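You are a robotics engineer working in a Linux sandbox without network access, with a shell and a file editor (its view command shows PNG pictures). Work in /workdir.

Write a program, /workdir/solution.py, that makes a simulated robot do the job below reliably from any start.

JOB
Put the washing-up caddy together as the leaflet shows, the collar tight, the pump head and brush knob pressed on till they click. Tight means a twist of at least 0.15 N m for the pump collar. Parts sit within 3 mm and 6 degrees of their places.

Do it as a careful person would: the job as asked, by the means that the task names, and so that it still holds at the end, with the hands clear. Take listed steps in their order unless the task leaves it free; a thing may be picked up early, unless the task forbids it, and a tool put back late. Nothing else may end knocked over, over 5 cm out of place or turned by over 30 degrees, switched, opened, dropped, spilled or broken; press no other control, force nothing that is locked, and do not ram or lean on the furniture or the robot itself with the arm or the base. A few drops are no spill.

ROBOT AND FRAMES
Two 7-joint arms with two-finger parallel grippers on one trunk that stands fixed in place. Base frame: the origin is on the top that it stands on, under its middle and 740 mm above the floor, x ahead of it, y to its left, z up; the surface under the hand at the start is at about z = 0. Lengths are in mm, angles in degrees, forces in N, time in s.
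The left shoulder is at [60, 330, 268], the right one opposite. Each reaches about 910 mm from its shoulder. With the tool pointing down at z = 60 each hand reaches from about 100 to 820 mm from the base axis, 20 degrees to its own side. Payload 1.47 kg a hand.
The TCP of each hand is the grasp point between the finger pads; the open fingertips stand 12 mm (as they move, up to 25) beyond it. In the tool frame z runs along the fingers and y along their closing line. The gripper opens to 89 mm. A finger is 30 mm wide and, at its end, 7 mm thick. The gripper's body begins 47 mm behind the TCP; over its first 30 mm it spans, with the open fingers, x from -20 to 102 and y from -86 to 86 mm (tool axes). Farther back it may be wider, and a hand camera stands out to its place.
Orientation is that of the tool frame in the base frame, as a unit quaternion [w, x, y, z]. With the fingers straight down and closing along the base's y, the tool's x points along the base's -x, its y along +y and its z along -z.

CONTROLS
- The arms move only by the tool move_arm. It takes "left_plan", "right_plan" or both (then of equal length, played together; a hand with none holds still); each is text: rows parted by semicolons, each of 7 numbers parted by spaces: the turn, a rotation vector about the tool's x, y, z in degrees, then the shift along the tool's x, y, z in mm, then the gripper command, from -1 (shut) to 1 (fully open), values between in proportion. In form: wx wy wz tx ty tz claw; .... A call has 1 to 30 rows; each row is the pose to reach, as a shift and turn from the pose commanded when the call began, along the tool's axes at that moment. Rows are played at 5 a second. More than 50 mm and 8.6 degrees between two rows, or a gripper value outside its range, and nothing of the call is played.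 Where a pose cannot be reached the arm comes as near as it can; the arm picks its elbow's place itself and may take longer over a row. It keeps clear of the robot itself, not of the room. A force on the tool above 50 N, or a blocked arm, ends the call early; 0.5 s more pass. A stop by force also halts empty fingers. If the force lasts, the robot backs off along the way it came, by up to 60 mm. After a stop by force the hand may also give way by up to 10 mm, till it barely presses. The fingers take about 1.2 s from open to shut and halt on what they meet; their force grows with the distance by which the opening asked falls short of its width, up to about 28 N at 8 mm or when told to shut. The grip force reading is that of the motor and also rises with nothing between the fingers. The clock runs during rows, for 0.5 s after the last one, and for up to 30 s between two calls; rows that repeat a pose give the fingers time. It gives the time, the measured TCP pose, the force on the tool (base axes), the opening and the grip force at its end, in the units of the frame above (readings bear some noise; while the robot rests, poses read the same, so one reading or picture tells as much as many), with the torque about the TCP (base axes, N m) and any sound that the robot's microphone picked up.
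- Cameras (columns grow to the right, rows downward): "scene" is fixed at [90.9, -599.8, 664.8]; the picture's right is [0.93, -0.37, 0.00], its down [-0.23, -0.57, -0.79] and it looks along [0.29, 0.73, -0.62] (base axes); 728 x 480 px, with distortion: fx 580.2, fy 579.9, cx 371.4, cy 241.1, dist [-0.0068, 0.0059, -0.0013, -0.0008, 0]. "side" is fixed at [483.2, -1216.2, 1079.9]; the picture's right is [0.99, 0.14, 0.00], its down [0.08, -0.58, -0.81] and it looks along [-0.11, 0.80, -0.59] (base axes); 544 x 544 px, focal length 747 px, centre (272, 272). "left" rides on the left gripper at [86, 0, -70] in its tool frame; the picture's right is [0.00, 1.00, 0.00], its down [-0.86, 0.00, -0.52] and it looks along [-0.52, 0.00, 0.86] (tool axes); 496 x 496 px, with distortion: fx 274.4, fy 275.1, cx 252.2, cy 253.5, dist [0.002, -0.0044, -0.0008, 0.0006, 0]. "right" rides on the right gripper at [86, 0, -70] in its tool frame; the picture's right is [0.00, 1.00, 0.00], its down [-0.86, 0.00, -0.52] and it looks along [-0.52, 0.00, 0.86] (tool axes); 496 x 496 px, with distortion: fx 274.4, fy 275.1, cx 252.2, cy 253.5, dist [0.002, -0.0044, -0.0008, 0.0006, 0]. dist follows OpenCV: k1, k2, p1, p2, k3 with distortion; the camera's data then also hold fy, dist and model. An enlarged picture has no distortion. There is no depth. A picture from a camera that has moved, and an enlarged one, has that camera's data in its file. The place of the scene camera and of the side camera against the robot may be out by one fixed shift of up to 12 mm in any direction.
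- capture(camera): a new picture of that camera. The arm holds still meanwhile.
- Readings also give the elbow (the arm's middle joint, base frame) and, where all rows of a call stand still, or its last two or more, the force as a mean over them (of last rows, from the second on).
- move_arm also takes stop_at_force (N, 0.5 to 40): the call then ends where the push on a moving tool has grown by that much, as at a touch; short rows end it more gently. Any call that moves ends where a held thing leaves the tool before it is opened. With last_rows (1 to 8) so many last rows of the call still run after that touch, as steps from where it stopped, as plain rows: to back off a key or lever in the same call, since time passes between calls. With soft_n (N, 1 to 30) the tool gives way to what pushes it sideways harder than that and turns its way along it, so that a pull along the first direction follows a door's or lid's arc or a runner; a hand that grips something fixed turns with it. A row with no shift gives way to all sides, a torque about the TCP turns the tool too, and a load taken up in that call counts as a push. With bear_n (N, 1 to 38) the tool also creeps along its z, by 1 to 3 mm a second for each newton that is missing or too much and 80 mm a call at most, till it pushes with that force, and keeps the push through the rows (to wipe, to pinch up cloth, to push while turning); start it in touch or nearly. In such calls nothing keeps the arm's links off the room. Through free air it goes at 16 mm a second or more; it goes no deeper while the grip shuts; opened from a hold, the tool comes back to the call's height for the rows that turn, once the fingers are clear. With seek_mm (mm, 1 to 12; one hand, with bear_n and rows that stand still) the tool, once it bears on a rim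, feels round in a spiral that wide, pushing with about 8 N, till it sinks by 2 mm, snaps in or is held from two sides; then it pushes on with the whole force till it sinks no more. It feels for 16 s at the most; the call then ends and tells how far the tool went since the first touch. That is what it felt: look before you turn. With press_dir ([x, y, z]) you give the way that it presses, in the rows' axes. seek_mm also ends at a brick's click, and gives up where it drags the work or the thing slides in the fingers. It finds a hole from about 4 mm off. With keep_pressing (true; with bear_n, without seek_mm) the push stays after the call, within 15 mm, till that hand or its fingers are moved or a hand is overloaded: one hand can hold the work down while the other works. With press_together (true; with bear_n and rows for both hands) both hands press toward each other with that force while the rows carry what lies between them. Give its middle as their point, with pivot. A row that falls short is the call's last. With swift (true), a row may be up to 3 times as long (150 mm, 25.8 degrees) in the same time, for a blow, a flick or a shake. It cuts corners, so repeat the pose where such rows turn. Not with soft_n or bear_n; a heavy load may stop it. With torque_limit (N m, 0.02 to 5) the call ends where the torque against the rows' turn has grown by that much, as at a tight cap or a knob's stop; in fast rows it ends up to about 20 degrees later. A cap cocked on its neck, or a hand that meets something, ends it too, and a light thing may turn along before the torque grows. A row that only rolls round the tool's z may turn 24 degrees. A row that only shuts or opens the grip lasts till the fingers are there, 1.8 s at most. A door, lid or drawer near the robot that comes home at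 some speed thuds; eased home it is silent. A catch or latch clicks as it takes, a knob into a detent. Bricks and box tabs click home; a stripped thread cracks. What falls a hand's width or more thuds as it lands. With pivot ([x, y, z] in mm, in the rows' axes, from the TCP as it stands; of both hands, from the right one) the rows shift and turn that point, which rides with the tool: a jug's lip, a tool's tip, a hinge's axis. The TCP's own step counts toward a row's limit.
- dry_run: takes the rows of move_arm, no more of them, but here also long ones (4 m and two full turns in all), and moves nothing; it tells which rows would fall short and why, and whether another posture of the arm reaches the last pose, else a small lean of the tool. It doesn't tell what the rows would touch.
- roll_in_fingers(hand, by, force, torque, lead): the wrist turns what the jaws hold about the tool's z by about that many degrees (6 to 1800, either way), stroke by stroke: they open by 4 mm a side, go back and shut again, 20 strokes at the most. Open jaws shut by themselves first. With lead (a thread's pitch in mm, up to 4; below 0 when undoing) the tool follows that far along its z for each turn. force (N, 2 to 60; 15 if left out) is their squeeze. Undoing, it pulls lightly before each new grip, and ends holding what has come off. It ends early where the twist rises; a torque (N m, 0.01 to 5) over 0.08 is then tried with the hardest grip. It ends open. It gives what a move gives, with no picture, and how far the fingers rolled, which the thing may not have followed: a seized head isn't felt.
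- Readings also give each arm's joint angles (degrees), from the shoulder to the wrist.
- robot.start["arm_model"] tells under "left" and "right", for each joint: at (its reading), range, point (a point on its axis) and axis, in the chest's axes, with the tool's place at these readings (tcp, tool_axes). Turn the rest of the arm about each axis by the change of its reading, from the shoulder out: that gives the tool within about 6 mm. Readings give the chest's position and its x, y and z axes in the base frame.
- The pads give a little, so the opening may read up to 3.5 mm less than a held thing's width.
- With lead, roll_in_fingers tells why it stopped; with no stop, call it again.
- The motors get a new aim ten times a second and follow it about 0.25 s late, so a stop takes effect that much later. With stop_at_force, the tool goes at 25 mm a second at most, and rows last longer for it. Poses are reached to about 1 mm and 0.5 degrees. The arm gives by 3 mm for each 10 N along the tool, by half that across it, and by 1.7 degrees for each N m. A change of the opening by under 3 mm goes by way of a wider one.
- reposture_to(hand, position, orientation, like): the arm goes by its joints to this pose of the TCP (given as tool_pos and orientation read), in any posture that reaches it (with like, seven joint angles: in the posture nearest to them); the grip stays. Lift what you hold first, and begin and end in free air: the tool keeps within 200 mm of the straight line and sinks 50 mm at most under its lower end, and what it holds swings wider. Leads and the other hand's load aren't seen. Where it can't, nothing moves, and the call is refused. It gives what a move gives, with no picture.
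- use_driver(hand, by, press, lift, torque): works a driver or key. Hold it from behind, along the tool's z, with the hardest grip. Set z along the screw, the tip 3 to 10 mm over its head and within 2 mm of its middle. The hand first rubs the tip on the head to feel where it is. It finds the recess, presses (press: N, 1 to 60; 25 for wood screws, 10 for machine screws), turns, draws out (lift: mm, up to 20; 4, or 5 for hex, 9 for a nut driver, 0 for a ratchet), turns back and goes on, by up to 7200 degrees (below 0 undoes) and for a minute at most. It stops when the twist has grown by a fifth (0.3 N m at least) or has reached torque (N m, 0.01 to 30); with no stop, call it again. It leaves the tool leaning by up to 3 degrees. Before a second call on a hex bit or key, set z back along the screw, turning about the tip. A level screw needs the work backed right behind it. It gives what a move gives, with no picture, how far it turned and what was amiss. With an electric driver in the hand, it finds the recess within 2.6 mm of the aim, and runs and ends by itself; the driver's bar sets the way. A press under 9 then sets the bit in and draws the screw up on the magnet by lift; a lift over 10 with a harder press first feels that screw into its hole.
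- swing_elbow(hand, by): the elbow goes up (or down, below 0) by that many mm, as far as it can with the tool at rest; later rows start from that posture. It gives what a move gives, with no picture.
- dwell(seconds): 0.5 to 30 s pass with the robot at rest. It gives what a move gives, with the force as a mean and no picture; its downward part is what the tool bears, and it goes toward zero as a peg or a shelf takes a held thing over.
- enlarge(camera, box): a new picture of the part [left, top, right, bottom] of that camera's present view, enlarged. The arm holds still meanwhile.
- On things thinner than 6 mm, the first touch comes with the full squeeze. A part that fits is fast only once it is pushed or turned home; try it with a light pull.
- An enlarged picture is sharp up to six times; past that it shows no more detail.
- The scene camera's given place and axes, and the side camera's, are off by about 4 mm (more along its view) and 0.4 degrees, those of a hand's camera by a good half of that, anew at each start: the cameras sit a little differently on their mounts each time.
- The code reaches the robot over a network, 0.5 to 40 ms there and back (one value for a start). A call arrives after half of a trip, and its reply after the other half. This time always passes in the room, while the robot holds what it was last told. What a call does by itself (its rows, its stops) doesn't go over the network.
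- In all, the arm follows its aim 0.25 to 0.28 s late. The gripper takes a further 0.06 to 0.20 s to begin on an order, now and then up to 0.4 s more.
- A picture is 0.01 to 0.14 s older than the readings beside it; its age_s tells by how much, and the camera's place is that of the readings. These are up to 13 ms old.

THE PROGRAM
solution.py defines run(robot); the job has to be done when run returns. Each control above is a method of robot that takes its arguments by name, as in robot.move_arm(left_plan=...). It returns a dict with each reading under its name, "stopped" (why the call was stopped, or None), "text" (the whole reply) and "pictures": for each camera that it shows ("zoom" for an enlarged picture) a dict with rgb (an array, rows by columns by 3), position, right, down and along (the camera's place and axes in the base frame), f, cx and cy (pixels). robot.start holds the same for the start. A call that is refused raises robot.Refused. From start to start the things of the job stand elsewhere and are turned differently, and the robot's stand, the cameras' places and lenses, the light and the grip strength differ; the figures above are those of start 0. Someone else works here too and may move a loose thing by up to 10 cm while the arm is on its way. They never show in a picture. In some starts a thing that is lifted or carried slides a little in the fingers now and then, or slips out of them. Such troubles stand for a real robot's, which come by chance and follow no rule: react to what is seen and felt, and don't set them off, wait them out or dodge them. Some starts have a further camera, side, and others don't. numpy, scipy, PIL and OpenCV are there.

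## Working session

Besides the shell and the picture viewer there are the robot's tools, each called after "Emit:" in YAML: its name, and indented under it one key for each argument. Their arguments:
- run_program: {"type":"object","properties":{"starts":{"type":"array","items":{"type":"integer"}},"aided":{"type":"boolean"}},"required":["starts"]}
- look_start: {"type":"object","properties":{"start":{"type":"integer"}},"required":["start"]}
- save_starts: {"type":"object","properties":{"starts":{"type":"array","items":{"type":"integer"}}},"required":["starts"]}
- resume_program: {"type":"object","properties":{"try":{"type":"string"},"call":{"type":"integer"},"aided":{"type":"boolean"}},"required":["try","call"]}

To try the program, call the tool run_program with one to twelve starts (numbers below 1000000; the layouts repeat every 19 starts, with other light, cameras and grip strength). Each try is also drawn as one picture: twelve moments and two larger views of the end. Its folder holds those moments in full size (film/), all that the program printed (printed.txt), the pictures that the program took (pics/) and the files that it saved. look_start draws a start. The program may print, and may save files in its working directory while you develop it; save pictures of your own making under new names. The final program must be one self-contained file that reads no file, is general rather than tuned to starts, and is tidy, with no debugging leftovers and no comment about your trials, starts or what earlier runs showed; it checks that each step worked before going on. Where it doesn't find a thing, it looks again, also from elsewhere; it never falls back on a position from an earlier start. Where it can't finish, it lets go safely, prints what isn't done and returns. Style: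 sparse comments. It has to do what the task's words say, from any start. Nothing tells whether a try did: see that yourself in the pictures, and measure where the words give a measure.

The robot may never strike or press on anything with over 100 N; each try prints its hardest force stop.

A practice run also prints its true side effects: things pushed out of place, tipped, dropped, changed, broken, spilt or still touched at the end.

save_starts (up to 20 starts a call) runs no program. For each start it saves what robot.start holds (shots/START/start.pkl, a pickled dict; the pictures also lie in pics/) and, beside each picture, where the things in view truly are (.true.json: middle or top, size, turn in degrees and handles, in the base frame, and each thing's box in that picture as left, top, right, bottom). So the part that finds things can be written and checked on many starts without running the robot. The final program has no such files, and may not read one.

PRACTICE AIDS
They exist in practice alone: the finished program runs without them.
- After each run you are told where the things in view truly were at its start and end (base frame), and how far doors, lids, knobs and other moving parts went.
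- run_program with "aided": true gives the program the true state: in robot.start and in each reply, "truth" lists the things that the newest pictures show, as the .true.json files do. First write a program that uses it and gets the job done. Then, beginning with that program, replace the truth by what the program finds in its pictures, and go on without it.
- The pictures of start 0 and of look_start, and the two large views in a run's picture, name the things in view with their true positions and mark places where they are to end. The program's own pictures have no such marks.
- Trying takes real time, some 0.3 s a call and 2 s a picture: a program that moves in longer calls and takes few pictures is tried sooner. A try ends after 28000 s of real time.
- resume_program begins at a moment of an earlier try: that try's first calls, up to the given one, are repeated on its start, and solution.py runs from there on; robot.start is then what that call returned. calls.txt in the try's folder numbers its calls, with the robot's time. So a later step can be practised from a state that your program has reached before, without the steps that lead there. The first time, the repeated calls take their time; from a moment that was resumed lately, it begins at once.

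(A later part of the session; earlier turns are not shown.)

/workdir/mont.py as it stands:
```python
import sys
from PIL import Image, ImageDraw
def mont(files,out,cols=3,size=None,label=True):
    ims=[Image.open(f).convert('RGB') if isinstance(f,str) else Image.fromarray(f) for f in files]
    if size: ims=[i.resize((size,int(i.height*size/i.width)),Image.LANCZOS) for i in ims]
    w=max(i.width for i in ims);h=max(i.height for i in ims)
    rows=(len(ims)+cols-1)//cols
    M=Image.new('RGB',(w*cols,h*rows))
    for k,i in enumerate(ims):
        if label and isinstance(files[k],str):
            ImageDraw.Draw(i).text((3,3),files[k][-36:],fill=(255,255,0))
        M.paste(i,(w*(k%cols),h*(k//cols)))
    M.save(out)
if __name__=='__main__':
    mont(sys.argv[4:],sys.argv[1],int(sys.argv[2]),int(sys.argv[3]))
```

View /workdir/v/a.png

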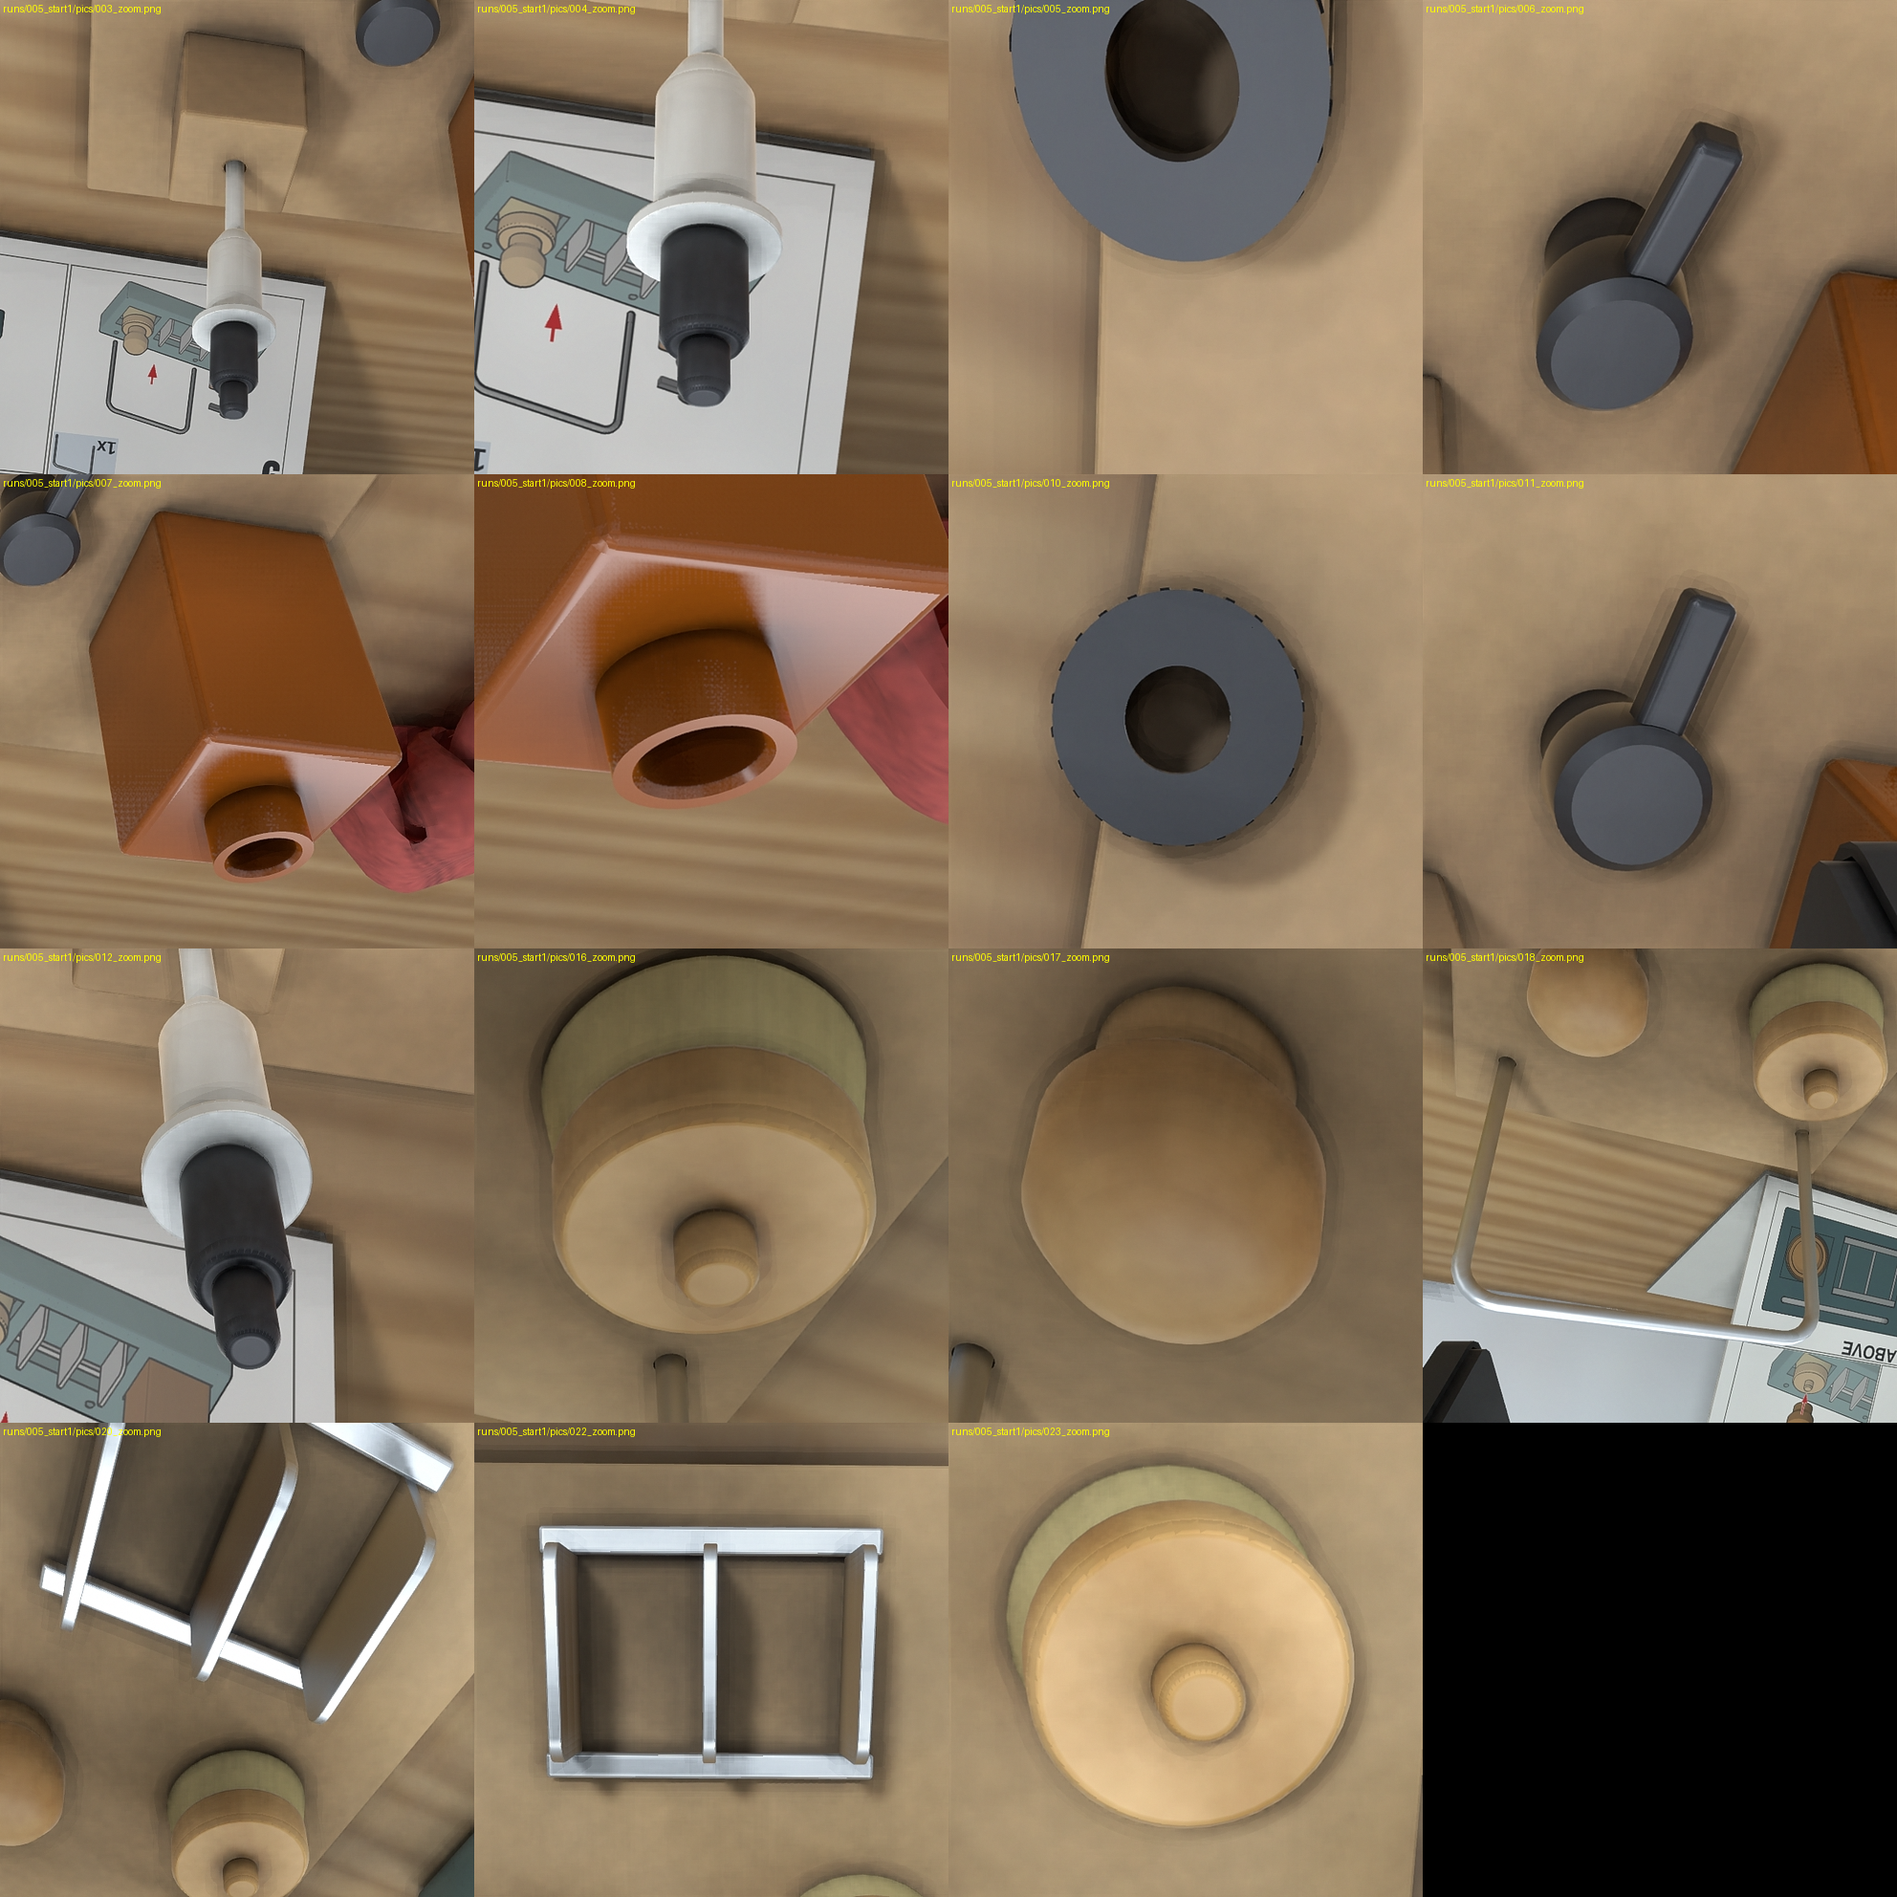

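```bash
cd /workdir; mkdir -p src
cat > src/10_geom.py <<'E'
import itertools

import cv2
import numpy as np
from scipy import ndimage
from scipy.spatial.transform import Rotation

X, Y, Z = np.eye(3)
HANDS = ('left', 'right')


# ---------------------------------------------------------------- geometry

def unit(v):
    v = np.asarray(v, float)
    return v / np.maximum(np.linalg.norm(v, axis=-1, keepdims=True), 1e-12)


def rot(axis, degrees):
    """Rotation matrices about one axis, for one angle or an array of them."""
    a = np.radians(np.asarray(degrees, float))[..., None, None]
    k = np.cross(np.eye(3), unit(axis))
    return np.eye(3) + np.sin(a) * k + (1 - np.cos(a)) * (k @ k)


def rotvec(R):
    return Rotation.from_matrix(R).as_rotvec(degrees=True)


def from_rotvec(w):
    return Rotation.from_rotvec(w, degrees=True).as_matrix()


def pose(p=(0, 0, 0), R=np.eye(3)):
    p, R = np.asarray(p, float), np.asarray(R, float)
    T = np.zeros(np.broadcast_shapes(p.shape[:-1], R.shape[:-2]) + (4, 4))
    T[..., :3, :3], T[..., :3, 3], T[..., 3, 3] = R, p, 1
    return T


def turn(axis, degrees):
    return pose(R=rot(axis, degrees))


def inv(T):
    R = np.swapaxes(T[..., :3, :3], -1, -2)
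    return pose(-(R @ T[..., :3, 3:])[..., 0], R)


def apply(T, points):
    return np.asarray(points, float) @ np.swapaxes(T[..., :3, :3], -1, -2) + (
        T[..., None, :3, 3] if T.ndim > 2 else T[:3, 3])


def shifted(T, v):
    return pose(T[..., :3, 3] + v, T[..., :3, :3])


def angle(a, b):
    return np.degrees(np.arccos(np.clip(np.sum(unit(a) * unit(b), -1), -1, 1)))


def wrap(degrees, period=360):
    return (degrees + period / 2) % period - period / 2


def heading(v):
    return np.degrees(np.arctan2(v[1], v[0]))


def align(a, b):
    """The smallest rotation that takes direction a to direction b."""
    axis = np.cross(a, b)
    if np.linalg.norm(axis) < 1e-9:
        axis = np.cross(a, [0.6, 0.64, 0.48])
    return rot(axis, angle(a, b))


def gap(A, B):
    """Distance and angle between two poses."""
    return np.linalg.norm(A[:3, 3] - B[:3, 3]), np.linalg.norm(rotvec(A[:3, :3].T @ B[:3, :3]))


def between(A, B, s):
    return pose(A[:3, 3] + s * (B[:3, 3] - A[:3, 3]), A[:3, :3] @ from_rotvec(s * rotvec(A[:3, :3].T @ B[:3, :3])))


def orthonormal(R):
    u, _, vt = np.linalg.svd(R)
    return u @ vt


DOWN = np.diag([-1.0, 1.0, -1.0])
E
cat > src/20_kin.py <<'E'


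# ---------------------------------------------------------------- kinematics

def swing(axis, a, b):
    """The turn about axis that brings a nearest to b."""
    along = (a @ axis) * (b @ axis)
    return np.degrees(np.arctan2(np.cross(a, b) @ axis, np.sum(a * b, -1) - along))


def swing_twice(u, v, a, b, sign):
    """Turns about the square axes u and v (v first) that take a to b, and where they exist."""
    a, b = unit(a), unit(b)
    rest = 1 - (b @ u) ** 2 - (a @ v) ** 2
    c = (b @ u)[..., None] * u + (a @ v)[..., None] * v + (sign * np.sqrt(np.abs(rest)))[..., None] * np.cross(u, v)
    return swing(u, c, b), swing(v, a, c), rest > 0


class Chain:
    """One arm as seven screw axes in the base frame."""

    def __init__(self, model, chest):
        self.zero = np.array(model['at'], float)
        self.low, self.high = np.array(model['range'], float).T
        self.points = apply(chest, model['point'])
        self.axes = unit(np.array(model['axis']) @ chest[:3, :3].T)
        self.tool = chest @ pose(model['tcp'], orthonormal(np.array(model['tool_axes']).T))
        self.shoulder, self.elbow, self.wrist = self.points[[1, 3, 5]]

    def joint(self, i, change):
        R = rot(self.axes[i], change)
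        return pose(self.points[i] - R @ self.points[i], R)

    def links(self, q):
        change = np.asarray(q, float) - self.zero
        return list(itertools.accumulate((self.joint(i, change[..., i]) for i in range(7)), np.matmul))

    def forward(self, q):
        return self.links(q)[-1] @ self.tool

    def jacobian(self, q):
        links = self.links(q)
        tip = (links[-1] @ self.tool)[..., :3, 3]
        axes = np.stack([T[..., :3, :3] @ a for T, a in zip(links, self.axes)], -2)
        points = np.stack([T[..., :3, :3] @ p + T[..., :3, 3] for T, p in zip(links, self.points)], -2)
        shift = np.radians(np.cross(axes, tip[..., None, :] - points))
        return np.swapaxes(np.concatenate([shift, axes], -1), -1, -2)

    def postures(self, T, step=5.0):
        """All postures that reach T, sampled along the last joint."""
        last = np.repeat(np.arange(self.low[6] + 2, self.high[6], step) - self.zero[6], 4)
        wrist_sign, shoulder_sign = np.resize([1, -1], len(last)), np.resize([1, 1, -1, -1], len(last))
        A = T @ inv(self.tool) @ self.joint(6, -last)
        reach = np.linalg.norm(apply(A, [self.wrist])[:, 0] - self.shoulder, axis=1)
        axis = self.axes[3]
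        upper, fore = self.shoulder - self.elbow, self.wrist - self.elbow
        cos = (upper @ upper + fore @ fore - reach ** 2) / (2 * np.linalg.norm(upper) * np.linalg.norm(fore))
        now = swing(axis, upper, fore)
        d4 = np.sign(now) * np.degrees(np.arccos(np.clip(cos, -1, 1))) - now
        a = apply(inv(A), [self.shoulder])[:, 0] - self.wrist
        b = apply(self.joint(3, -d4), [self.shoulder])[:, 0] - self.wrist
        d5, d6, ok = swing_twice(self.axes[4], self.axes[5], a, b, wrist_sign)
        R = A[:, :3, :3] @ np.swapaxes(rot(axis, d4) @ rot(self.axes[4], d5) @ rot(self.axes[5], d6), 1, 2)
        d1, d2, ok2 = swing_twice(self.axes[0], self.axes[1], np.tile(self.axes[2], (len(last), 1)),
                                  R @ self.axes[2], shoulder_sign)
        R = np.swapaxes(rot(self.axes[0], d1) @ rot(self.axes[1], d2), 1, 2) @ R
        d3 = swing(self.axes[2], axis, R @ axis)
        middle = (self.low + self.high) / 2
        q = middle + wrap(np.stack([d1, d2, d3, d4, d5, d6, last], 1) + self.zero - middle)
        return q[ok & ok2 & (np.abs(cos) < 1) & (self.margin(q) > 0)]

    def margin(self, q):
        return np.minimum(q - self.low, self.high - q).min(-1)

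    def follow(self, q, T, steps=4):
        """The postures that the least joint motion leads to when the tool goes straight to T."""
        q = np.array(q, float)
        for left in list(range(steps, 0, -1)) + [1]:
            now = self.forward(q)
            error = np.concatenate([T[:3, 3] - now[..., :3, 3],
                                    rotvec(T[:3, :3] @ np.swapaxes(now[..., :3, :3], -1, -2))], -1) / left
            J = self.jacobian(q)
            Jt = np.swapaxes(J, -1, -2)
            q = q + (Jt @ np.linalg.solve(J @ Jt + 1e-3 * np.eye(6), error[..., None]))[..., 0]
        return q
E
cat > dev/t_kin.py <<'E'
exec(open('/workdir/src/10_geom.py').read());exec(open('/workdir/src/20_kin.py').read())
import pickle,time
np.set_printoptions(precision=1,suppress=True,linewidth=150)
for s in (0,1,12):
  d=pickle.load(open(f'/workdir/shots/{s}/start.pkl','rb'))
  for h in HANDS:
    c=Chain(d['arm_model'][h],pose(d['chest position'],np.array(d['chest axes']).T))
    T=pose([300,50,100],rot(Z,30)@DOWN)
    t=time.time();q=c.postures(T);t=time.time()-t
    F=c.forward(q)
    print(s,h,len(q),t,np.abs(F-T)[:,:3,3].max(),np.abs(F-T)[:,:3,:3].max())
    L=c.links(np.zeros(7)); print([ (apply(l,p),l[:3,:3]@a) for l,p,a in zip(L,c.points,c.axes)] if s==0 else '',c.forward(np.zeros(7))[:3].ravel())
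print(q[::8])
print(d['left_tool_pos'],d['left_orientation'],d['pictures']['left'].keys(),d['pictures']['left']['position'],d['pictures']['left']['right'])
for s in range(19):
  d=pickle.load(open(f'/workdir/shots/{s}/start.pkl','rb'))
  o=[]
  for h in HANDS:
    q=d[h+'_orientation'];T=pose(d[h+'_tool_pos'],Rotation.from_quat(q[1:]+q[:1]).as_matrix());p=d['pictures'][h]
    C=inv(T)@pose(p['position'],np.array([p['right'],p['down'],p['along']]).T)
    o+=[C[:3,3],rotvec(C[:3,:3]),p['f'],p['rgb'].shape]
  print(*o,list(d['pictures']))
E
python3 dev/t_kin.py
```

```text
0 left 93 0.0025396347045898438 0.0710639543415823 1.2922539526740944e-15
[(array([ 59.8, 330. , 268. ]), array([ 0.,  0., -1.])), (array([ 59.8, 330. , 268. ]), array([-0.,  1.,  0.])), (array([ 59.8, 330. , 561. ]), array([-0., -0., -1.])), (array([112.3, 330. , 561. ]), array([ 0.,  1., -0.])), (array([ 34.7, 330. , 903.5]), array([-0., -0., -1.])), (array([ 34.7, 330. , 903.5]), array([0., 1., 0.])), (array([ -41.3,  330.1, 1000.6]), array([-0.,  0., -1.]))] [  -1.    -0.     0.   -41.3    0.    -1.    -0.   330.1    0.    -0.     1.  1150.4]
0 right 82 0.0032477378845214844 0.09533361496971793 1.2212453270876722e-15
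[(array([  59.8, -330. ,  268. ]), array([0., 0., 1.])), (array([  59.8, -330. ,  268. ]), array([0., 1., 0.])), (array([  59.8, -330. ,  561. ]), array([-0., -0.,  1.])), (array([ 112.3, -330. ,  561. ]), array([ 0.,  1., -0.])), (array([  34.7, -329.9,  903.5]), array([-0.,  0.,  1.])), (array([  34.7, -329.9,  903.5]), array([ 0.,  1., -0.])), (array([ -41.3, -329.9, 1000.4]), array([-0.,  0.,  1.]))] [  -1.    -0.    -0.   -41.3    0.    -1.     0.  -329.9   -0.     0.     1.  1150.2]
1 left 93 0.001598358154296875 0.10405193938066759 7.30384959179986e-08
 [  -1.     0.    -0.   -41.1   -0.    -1.     0.   330.1   -0.     0.     1.  1150.2]
1 right 83 0.0015201568603515625 0.04711020335020066 7.57815928897898e-08
 [  -1.     0.    -0.   -40.8   -0.    -1.     0.  -329.9   -0.     0.     1.  1150.3]
12 left 93 0.003823518753051758 0.041311932450582844 7.304980587097276e-08
 [  -1.     0.    -0.   -41.    -0.    -1.     0.   330.1   -0.     0.     1.  1150.2]
12 right 83 0.007370471954345703 0.07598043795428566 7.577118954493756e-08
 [  -1.     0.     0.   -40.7   -0.    -1.     0.  -330.     0.     0.     1.  1150.3]
[[ -53.1  -21.3  109.2  130.2   28.3   46.2 -173. ]
 [-117.    -7.1  174.7  131.4    1.    41.5 -153. ]
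 [ -10.    19.7   69.1  130.4  -26.3   45.5 -133. ]
 [ -20.2   48.    85.8  127.1  -56.    63.5 -113. ]
 [ 104.1   66.7  -83.4  100.5 -112.1  -79.9  -23. ]
 [  91.2   42.6  -52.1   96.1 -142.2  -60.5   -3. ]
 [  70.6   33.9  -19.1   93.7 -167.1  -54.6   17. ]
 [  40.7   34.8   25.3   93.9  162.7  -55.2   42. ]
 [  21.2   45.3   57.5   96.7  137.5  -62.5   62. ]
 [  10.6   76.4   91.2  101.4  103.6  -88.4   82. ]
 [ 135.8   51.3  -87.   126.7   58.5   66.   167. ]]
[386.6, 61.6, 292.1] [0.0, 0.0, 1.0, 0.0] dict_keys(['position', 'right', 'down', 'along', 'f', 'cx', 'cy', 'fy', 'dist', 'model', 'age_s', 'rgb']) [301.1  61.9 362.9] [-0.  1.  0.]
[ 85.2  -0.4 -70.8] [-24.4 -24.3  87.7] 274.4 (496, 496, 3) [ 86.5   0.2 -70.1] [-24.5 -24.4  87.7] 274.4 (496, 496, 3) ['scene', 'right', 'left', 'side']
[ 85.7   0.5 -70.6] [-24.4 -24.4  87.6] 274.4 (496, 496, 3) [ 86.2  -0.5 -70.7] [-24.4 -24.4  87.6] 274.4 (496, 496, 3) ['scene', 'right', 'left', 'side']
[ 85.9   0.  -70.6] [-24.5 -24.4  87.7] 274.4 (496, 496, 3) [ 85.2   0.4 -70.5] [-24.5 -24.4  87.7] 274.4 (496, 496, 3) ['scene', 'right', 'left', 'side']
[ 85.3  -0.4 -70.8] [-24.3 -24.4  87.5] 274.4 (496, 496, 3) [ 85.7   0.7 -70.4] [-24.4 -24.5  87.6] 274.4 (496, 496, 3) ['scene', 'right', 'left', 'side']
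[ 85.3   0.2 -70.6] [-24.4 -24.3  87.6] 274.4 (496, 496, 3) [ 86.5   0.6 -70.5] [-24.5 -24.3  87.6] 274.4 (496, 496, 3) ['scene', 'right', 'left', 'side']
[ 85.4   0.  -70.5] [-24.4 -24.3  87.5] 274.4 (496, 496, 3) [ 86.3   0.4 -70.6] [-24.4 -24.4  87.5] 274.4 (496, 496, 3) ['scene', 'right', 'left', 'side']
[ 85.8   0.1 -70.5] [-24.4 -24.3  87.6] 274.4 (496, 496, 3) [ 86.   -0.6 -70.3] [-24.4 -24.4  87.6] 274.4 (496, 496, 3) ['scene', 'right', 'left', 'side']
[ 85.4  -0.2 -71. ] [-24.4 -24.4  87.6] 274.4 (496, 496, 3) [ 86.1   0.7 -70.6] [-24.4 -24.4  87.6] 274.4 (496, 496, 3) ['scene', 'right', 'left', 'side']
[ 86.1   0.5 -70.5] [-24.4 -24.4  87.6] 274.4 (496, 496, 3) [ 86.   -0.9 -70.6] [-24.4 -24.3  87.5] 274.4 (496, 496, 3) ['scene', 'right', 'left', 'side']
[ 85.5  -0.6 -70.7] [-24.4 -24.4  87.5] 274.4 (496, 496, 3) [ 85.3   0.6 -70.7] [-24.4 -24.4  87.5] 274.4 (496, 496, 3) ['scene', 'right', 'left', 'side']
[ 85.7   0.3 -70.5] [-24.3 -24.5  87.6] 274.4 (496, 496, 3) [ 85.9  -0.9 -70.5] [-24.4 -24.4  87.6] 274.4 (496, 496, 3) ['scene', 'right', 'left', 'side']
[ 85.7  -0.2 -70.6] [-24.4 -24.4  87.6] 274.4 (496, 496, 3) [ 86.1   0.6 -70.5] [-24.5 -24.4  87.6] 274.4 (496, 496, 3) ['scene', 'right', 'left', 'side']
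[ 85.5   0.3 -70.8] [-24.4 -24.4  87.6] 274.4 (496, 496, 3) [ 86.8  -0.5 -70.3] [-24.3 -24.4  87.6] 274.4 (496, 496, 3) ['scene', 'right', 'left', 'side']
[ 85.8   0.4 -70.9] [-24.4 -24.3  87.5] 274.4 (496, 496, 3) [ 86.6   0.2 -70.4] [-24.4 -24.4  87.6] 274.4 (496, 496, 3) ['scene', 'right', 'left', 'side']
[ 85.5   0.1 -70.5] [-24.4 -24.4  87.5] 274.4 (496, 496, 3) [ 86.4  -0.3 -70.3] [-24.4 -24.4  87.5] 274.4 (496, 496, 3) ['scene', 'right', 'left', 'side']
[ 85.7   0.2 -70.9] [-24.4 -24.3  87.7] 274.4 (496, 496, 3) [ 85.1  -0.4 -70.6] [-24.5 -24.4  87.6] 274.4 (496, 496, 3) ['scene', 'right', 'left', 'side']
[ 85.2  -0.2 -70.3] [-24.5 -24.4  87.6] 274.4 (496, 496, 3) [ 86.    0.7 -70.5] [-24.6 -24.4  87.6] 274.4 (496, 496, 3) ['scene', 'right', 'left', 'side']
[ 85.9   0.2 -70.8] [-24.4 -24.4  87.5] 274.4 (496, 496, 3) [ 85.2  -0.9 -70.5] [-24.4 -24.4  87.5] 274.4 (496, 496, 3) ['scene', 'right', 'left', 'side']
[ 86.1   0.3 -70.3] [-24.3 -24.4  87.5] 274.4 (496, 496, 3) [ 85.6  -0.8 -70.6] [-24.2 -24.4  87.6] 274.4 (496, 496, 3) ['scene', 'right', 'left', 'side']
```

```bash
cd /workdir; cat > dev/lib1.py <<'E'
import pickle
np.set_printoptions(precision=2,suppress=True,linewidth=150)
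CAM=pose([85.8,0,-70.6],from_rotvec([-24.4,-24.4,87.6]))
def lookpose(target,d,az,el,off=12,roll=0):
    al=rot(Z,az)@rot(Y,el)@X; right=rot(Z,az)@Y
    C=np.array([right,np.cross(al,right),al]).T@rot(Z,roll)@rot(X,-off)
    return pose(np.asarray(target)-d*al,C)@inv(CAM)
def campose(p): return pose(p['position'],orthonormal(np.array([p['right'],p['down'],p['along']]).T))
class Bot:
    def __init__(s,robot):
        s.r=robot;s.last=d=robot.start;s.g={h:min(1,robot.start[h+'_width']/44.5-1) for h in HANDS}
        s.truth={}; s.take(robot.start); s.log=[]
        s.chain={h:Chain(d['arm_model'][h],pose(d['chest position'],np.array(d['chest axes']).T)) for h in HANDS}
    def take(s,r):
        if 'left_tool_pos' in r: s.last=r
        for t in r.get('truth') or []: s.truth[t['name']]=t
        return r
    def T(s,h):
        q=s.last[h+'_orientation'];return pose(s.last[h+'_tool_pos'],Rotation.from_quat(list(q[1:])+list(q[:1])).as_matrix())
    def q(s,h): return np.array(s.last[h+'_joint angles'])
    def rep(s,h,T,r,tag=''):
        print(h[0],tag,'t',r['time_s'],'err',s.T(h)[:3,3]-T[:3,3],rotvec(s.T(h)[:3,:3]@T[:3,:3].T),r['stopped'],r[h+'_force'],r[h+'_width'],r[h+'_finger_force'],[l for l in r['text'].split('\n') if not l.startswith(('left_','right_','chest','time_s','left joints','right joints'))])
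    def move(s,h,T,g=None,step=45,astep=8,hold=0,tag='',**kw):
        T0=s.T(h)
        if g is not None:s.g[h]=g
        D=inv(T0)@T;w=rotvec(D[:3,:3]);d=D[:3,3]
        n=max(1,int(np.ceil(max(np.linalg.norm(w)/astep,np.linalg.norm(d)/step))))
        rows=[np.r_[w*k/n,d*k/n,np.clip(s.g[h],-1,1)] for k in list(range(1,n+1))+[n]*hold]
        r=s.take(s.r.move_arm(**{h+'_plan':';'.join(' '.join('%.3f'%x for x in r) for r in rows)},**kw))
        s.rep(h,T,r,tag)
        return r
    def grip(s,h,w,n=1):
        s.g[h]=w/44.5-1
        r=s.take(s.r.move_arm(**{h+'_plan':';'.join(['0 0 0 0 0 0 %.3f'%s.g[h]]*n)}));s.rep(h,s.T(h),r,'grip');return r
    def best(s,h,T):
        c=s.chain[h];Q=c.postures(T)
        if not len(Q): return None
        ez=apply(c.links(Q)[3],[c.elbow])[:,0,2]
        cost=np.abs(Q-s.q(h)).max(1)*0.3-np.minimum(c.margin(Q),30)*3-ez*0.5+200*(np.abs(Q[:,4])>90)
        return Q[np.argmin(cost)]
    def go(s,h,T):
        q=s.best(h,T)
        if q is None: print('no posture'); return False
        o=Rotation.from_matrix(T[:3,:3]).as_quat()
        try: r=s.take(s.r.reposture_to(hand=h,position=T[:3,3].tolist(),orientation=[o[3],o[0],o[1],o[2]],like=q.tolist()))
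        except s.r.Refused as e: print('refused',e); return False
        s.rep(h,T,r,'go'); print('    q',q.round(),s.q(h)-q,'fk',s.chain[h].forward(s.q(h))[:3,3]-s.T(h)[:3,3])
        return True
    def keep(s,r,tag,h):
        p=list(r['pictures'].values())[0]
        s.log.append(dict(tag=tag,hand=h,pic=p,T={k:s.T(k) for k in HANDS},w={k:s.last[k+'_width'] for k in HANDS},q={k:s.q(k) for k in HANDS}))
        return p
    def cap(s,h,tag=''): return s.keep(s.take(s.r.capture(camera=h)),tag,h)
    def zoom(s,h,box,tag=''): return s.keep(s.take(s.r.enlarge(camera=h,box=[int(x) for x in box])),tag,h)
    def zoomat(s,h,P,size,tag=''):
        c=apply(inv(s.T(h)@CAM),P);u=c[:2]/c[2]*274.5+[252,253];k=min(247,max(41,size/2/c[2]*274.5))
        u=np.clip(u,k,496-k)
        return s.zoom(h,[u[0]-k,u[1]-k,u[0]+k,u[1]+k],tag)
    def save(s): pickle.dump((s.log,s.truth),open('log.pkl','wb'))
E
cat src/10_geom.py src/20_kin.py dev/lib1.py - > solution.py <<'E'
def run(robot):
    b=Bot(robot)
    c=np.array(b.truth['caddy base']['centre'])+[0,0,17]
    for h,o,s in (('left','right',-1),('right','left',1)):
        b.go(o,pose([330,s*430,330],DOWN))
        b.grip(h,89)
        b.zoom(h,[60,270,440,496],'fing')
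        for az,el,d in ((0,89,300),(-s*90,89,300),(-s*180,89,300),(-s*90,60,300),(-s*40,50,280),(-s*130,70,250),(0,105,330)):
            if b.go(h,lookpose(c,d,az*-1,el)):
                p=b.zoomat(h,c,270,'base'); C=inv(b.T(h))@campose(p); print('    cam',C[:3,3],rotvec(C[:3,:3]),p['f'],p['cx'],p['cy'])
        T=pose([330,0,250],DOWN);b.go(h,T)
        for k in range(3): b.move(h,T)
        for d in ([0.3,0,0],[0.6,0,0],[0.6,0.5,0],[0,0,0],[0,0,-30],[0,0,0]): b.move(h,shifted(T,d))
    h='left'
    b.go('right',pose([330,-430,330],DOWN))
    for yaw in (0,90):
        b.go('left',pose([330,100,230],rot(Z,-yaw)@DOWN))
        b.go('right',lookpose([330,100,300],380,90,5))
        for w in (89,50,25,0):
            b.grip('left',w,2)
            b.zoomat('right',[330,100,330],330,'grip')
            b.zoomat('right',[330,100,250],140,'grip')
            if yaw==0: b.zoom('left',[130,256,370,496],'own')
    b.save()
E
```

```text
(no output)
```

Emit:
run_program:
  starts: [2]
  aided: true

```text
start 2: the program ran to its end; ended at 110 s after 87 calls; force stops 0; side effects: none; picture: runs/006_start2/film.png
truly, at the start (base frame, mm): caddy base middle [330.0, -13.0, 18.0], turned -87.0 degrees; square soap bottle middle [152.0, 173.0, 48.0], turned 6.0 degrees; soap pump middle [369.0, 189.0, 74.0], turned -93.0 degrees; sponge grate middle [257.0, -281.0, 40.0], turned 21.0 degrees; brush head middle [354.0, -205.0, 44.0], turned 54.0 degrees; cloth rail middle [408.0, -260.0, 67.0], turned 2.0 degrees; pump collar middle [308.0, 365.0, 9.0], turned -15.0 degrees; pump head middle [217.0, -72.0, 12.0], turned 134.0 degrees; brush knob middle [345.0, -302.0, 43.0], turned -88.0 degrees; leaflet middle [558.0, 56.0, 133.0], turned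 -87.0 degrees; rail packing middle [328.0, -263.0, 12.0], turned -88.0 degrees; pump packing middle [316.0, 232.0, 24.0], turned -93.0 degrees; yellow baby t-shirt middle [373.0, -480.0, 23.0], its own corners (two of the hem, then the upper outer ends) [[429.0, -528.0, 35.0], [277.0, -530.0, 2.0], [359.0, -384.0, 1.0], [448.0, -511.0, 27.0]], the middle of its top edge [439.0, -525.0, 2.0], 25% lying open
truly, at the end (base frame, mm): caddy base middle [330.0, -13.0, 18.0], turned -87.0 degrees; square soap bottle middle [152.0, 173.0, 48.0], turned 6.0 degrees; soap pump middle [369.0, 189.0, 74.0], turned -93.0 degrees; sponge grate middle [257.0, -281.0, 40.0], turned 21.0 degrees; brush head middle [354.0, -205.0, 44.0], turned 54.0 degrees; cloth rail middle [408.0, -260.0, 67.0], turned 2.0 degrees; pump collar middle [308.0, 365.0, 9.0], turned -15.0 degrees; pump head middle [217.0, -72.0, 12.0], turned 134.0 degrees; brush knob middle [345.0, -302.0, 43.0], turned -88.0 degrees; pump packing middle [316.0, 232.0, 24.0], turned -93.0 degrees; leaflet middle [558.0, 56.0, 133.0], turned -87.0 degrees; rail packing middle [328.0, -263.0, 12.0], turned -88.0 degrees; red baby t-shirt middle [373.0, 467.0, 20.0], its own corners (two of the hem, then the upper outer ends) [[329.0, 488.0, 1.0], [361.0, 484.0, 2.0], [311.0, 497.0, 3.0], [404.0, 413.0, 1.0]], the middle of its top edge [381.0, 536.0, 2.0], 28% lying open
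0.3, 0.4, -0.2] 88.8 0.1 ['head pan, tilt: [-3.6, 63.1]']
r  t 74.2 err [0.  0.3 0.1] [-0.11  0.   -0.23] None [0.8, -0.3, -0.2] 88.8 0.0 ['head pan, tilt: [-3.6, 63.1]']
r  t 74.9 err [ 0.4 -0.6 -0.1] [ 0.34 -0.11  0.34] None [0.4, 0.1, -0.1] 88.8 0.0 ['head pan, tilt: [-3.6, 63.1]']
r  t 75.6 err [ 0.4 -0.1  0.3] [-0.11  0.46 -0.23] None [0.4, 0.4, 0.2] 88.8 0.0 ['head pan, tilt: [-3.6, 63.1]']
r  t 76.3 err [-0.8  0.5 -0.1] [ 0.   -0.23  0.34] None [-0.4, 0.1, -0.3] 88.8 0.0 ['head pan, tilt: [-3.6, 63.1]']
r go t 82.3 err [-0.3 -0.3 -0.1] [-0.11 -0.23 -0.23] None [-0.6, -0.9, 0.3] 88.8 0.0 ['head pan, tilt: [-3.6, 63.1]']
    q [-55. -42.  23. 132.  15.  87. 142.] [ 0.82  0.04 -0.61  0.25 -0.28 -0.26  0.6 ] fk [-0.13  0.19 -0.29]
l go t 88.4 err [-0.1 -0.6  0.5] [ 0.23 -0.11 -0.11] None [0.5, 0.9, -0.7] 89.1 0.2 ['head pan, tilt: [-3.6, 63.1]']
    q [  60.  -23.  -17.  139.   -7.   64. -133.] [-2.75  0.43  2.68 -0.11  1.    0.03 -0.9 ] fk [-0.27  0.05 -0.3 ]
r go t 90.5 err [0.12 0.14 0.45] [ 0.19 -0.05 -0.05] None [-0.2, -0.7, 0.6] 88.8 0.0 ['head pan, tilt: [-3.6, 63.1]']
    q [-22. -39.   3. 144.  63. 101.  67.] [ 0.47 -0.05 -0.26  0.08 -0.04 -0.31  0.  ] fk [-0.06  0.26 -0.49]
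l grip t 91.4 err [0. 0. 0.] [0. 0. 0.] None [0.3, -0.4, 0.7] 89.1 0.0 ['head pan, tilt: [-3.6, 63.1]']
l grip t 93.4 err [0. 0. 0.] [0. 0. 0.] None [-0.1, 0.3, 0.2] 50.0 0.1 ['head pan, tilt: [-3.6, 63.1]']
l grip t 94.8 err [0. 0. 0.] [0. 0. 0.] None [0.2, 0.7, -0.1] 24.9 0.1 ['head pan, tilt: [-3.6, 63.1]']
l grip t 96.3 err [0. 0. 0.] [0. 0. 0.] None [-0.6, 0.3, 0.0] 0.3 23.0 ['head pan, tilt: [-3.6, 63.1]']
l go t 102.1 err [-0.1  0.6  0.2] [ 0.24 -0.08 -0.16] None [-0.1, 0.5, -0.4] 0.3 22.6 ['head pan, tilt: [-3.6, 63.1]']
    q [ 30. -23.   9. 139.   4.  64. 127.] [-2.4  -0.15  2.2  -0.01  0.81  0.17 -0.9 ] fk [-0.18 -0.11 -0.48]
r go t 102.8 err [0.12 0.04 0.25] [ 0.19 -0.05 -0.05] None [-0.2, 0.4, -0.2] 88.8 0.0 ['head pan, tilt: [-3.6, 63.1]']
    q [-22. -39.   3. 144.  63. 101.  67.] [ 0.37 -0.05 -0.26  0.08  0.06 -0.21  0.1 ] fk [-0.02  0.25  0.19]
l grip t 104.9 err [0. 0. 0.] [0. 0. 0.] None [0.2, 0.0, 0.5] 88.7 0.1 ['head pan, tilt: [-3.6, 63.1]']
l grip t 106.5 err [0. 0. 0.] [0. 0. 0.] None [-0.5, 0.0, 0.3] 49.8 0.0 ['head pan, tilt: [-3.6, 63.1]']
l grip t 108.0 err [0. 0. 0.] [0. 0. 0.] None [0.7, -1.1, -0.3] 24.7 0.2 ['head pan, tilt: [-3.6, 63.1]']
l grip t 109.5 err [0. 0. 0.] [0. 0. 0.] None [0.7, -0.3, 0.2] 0.0 22.2 ['head pan, tilt: [-3.6, 63.1]']
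```

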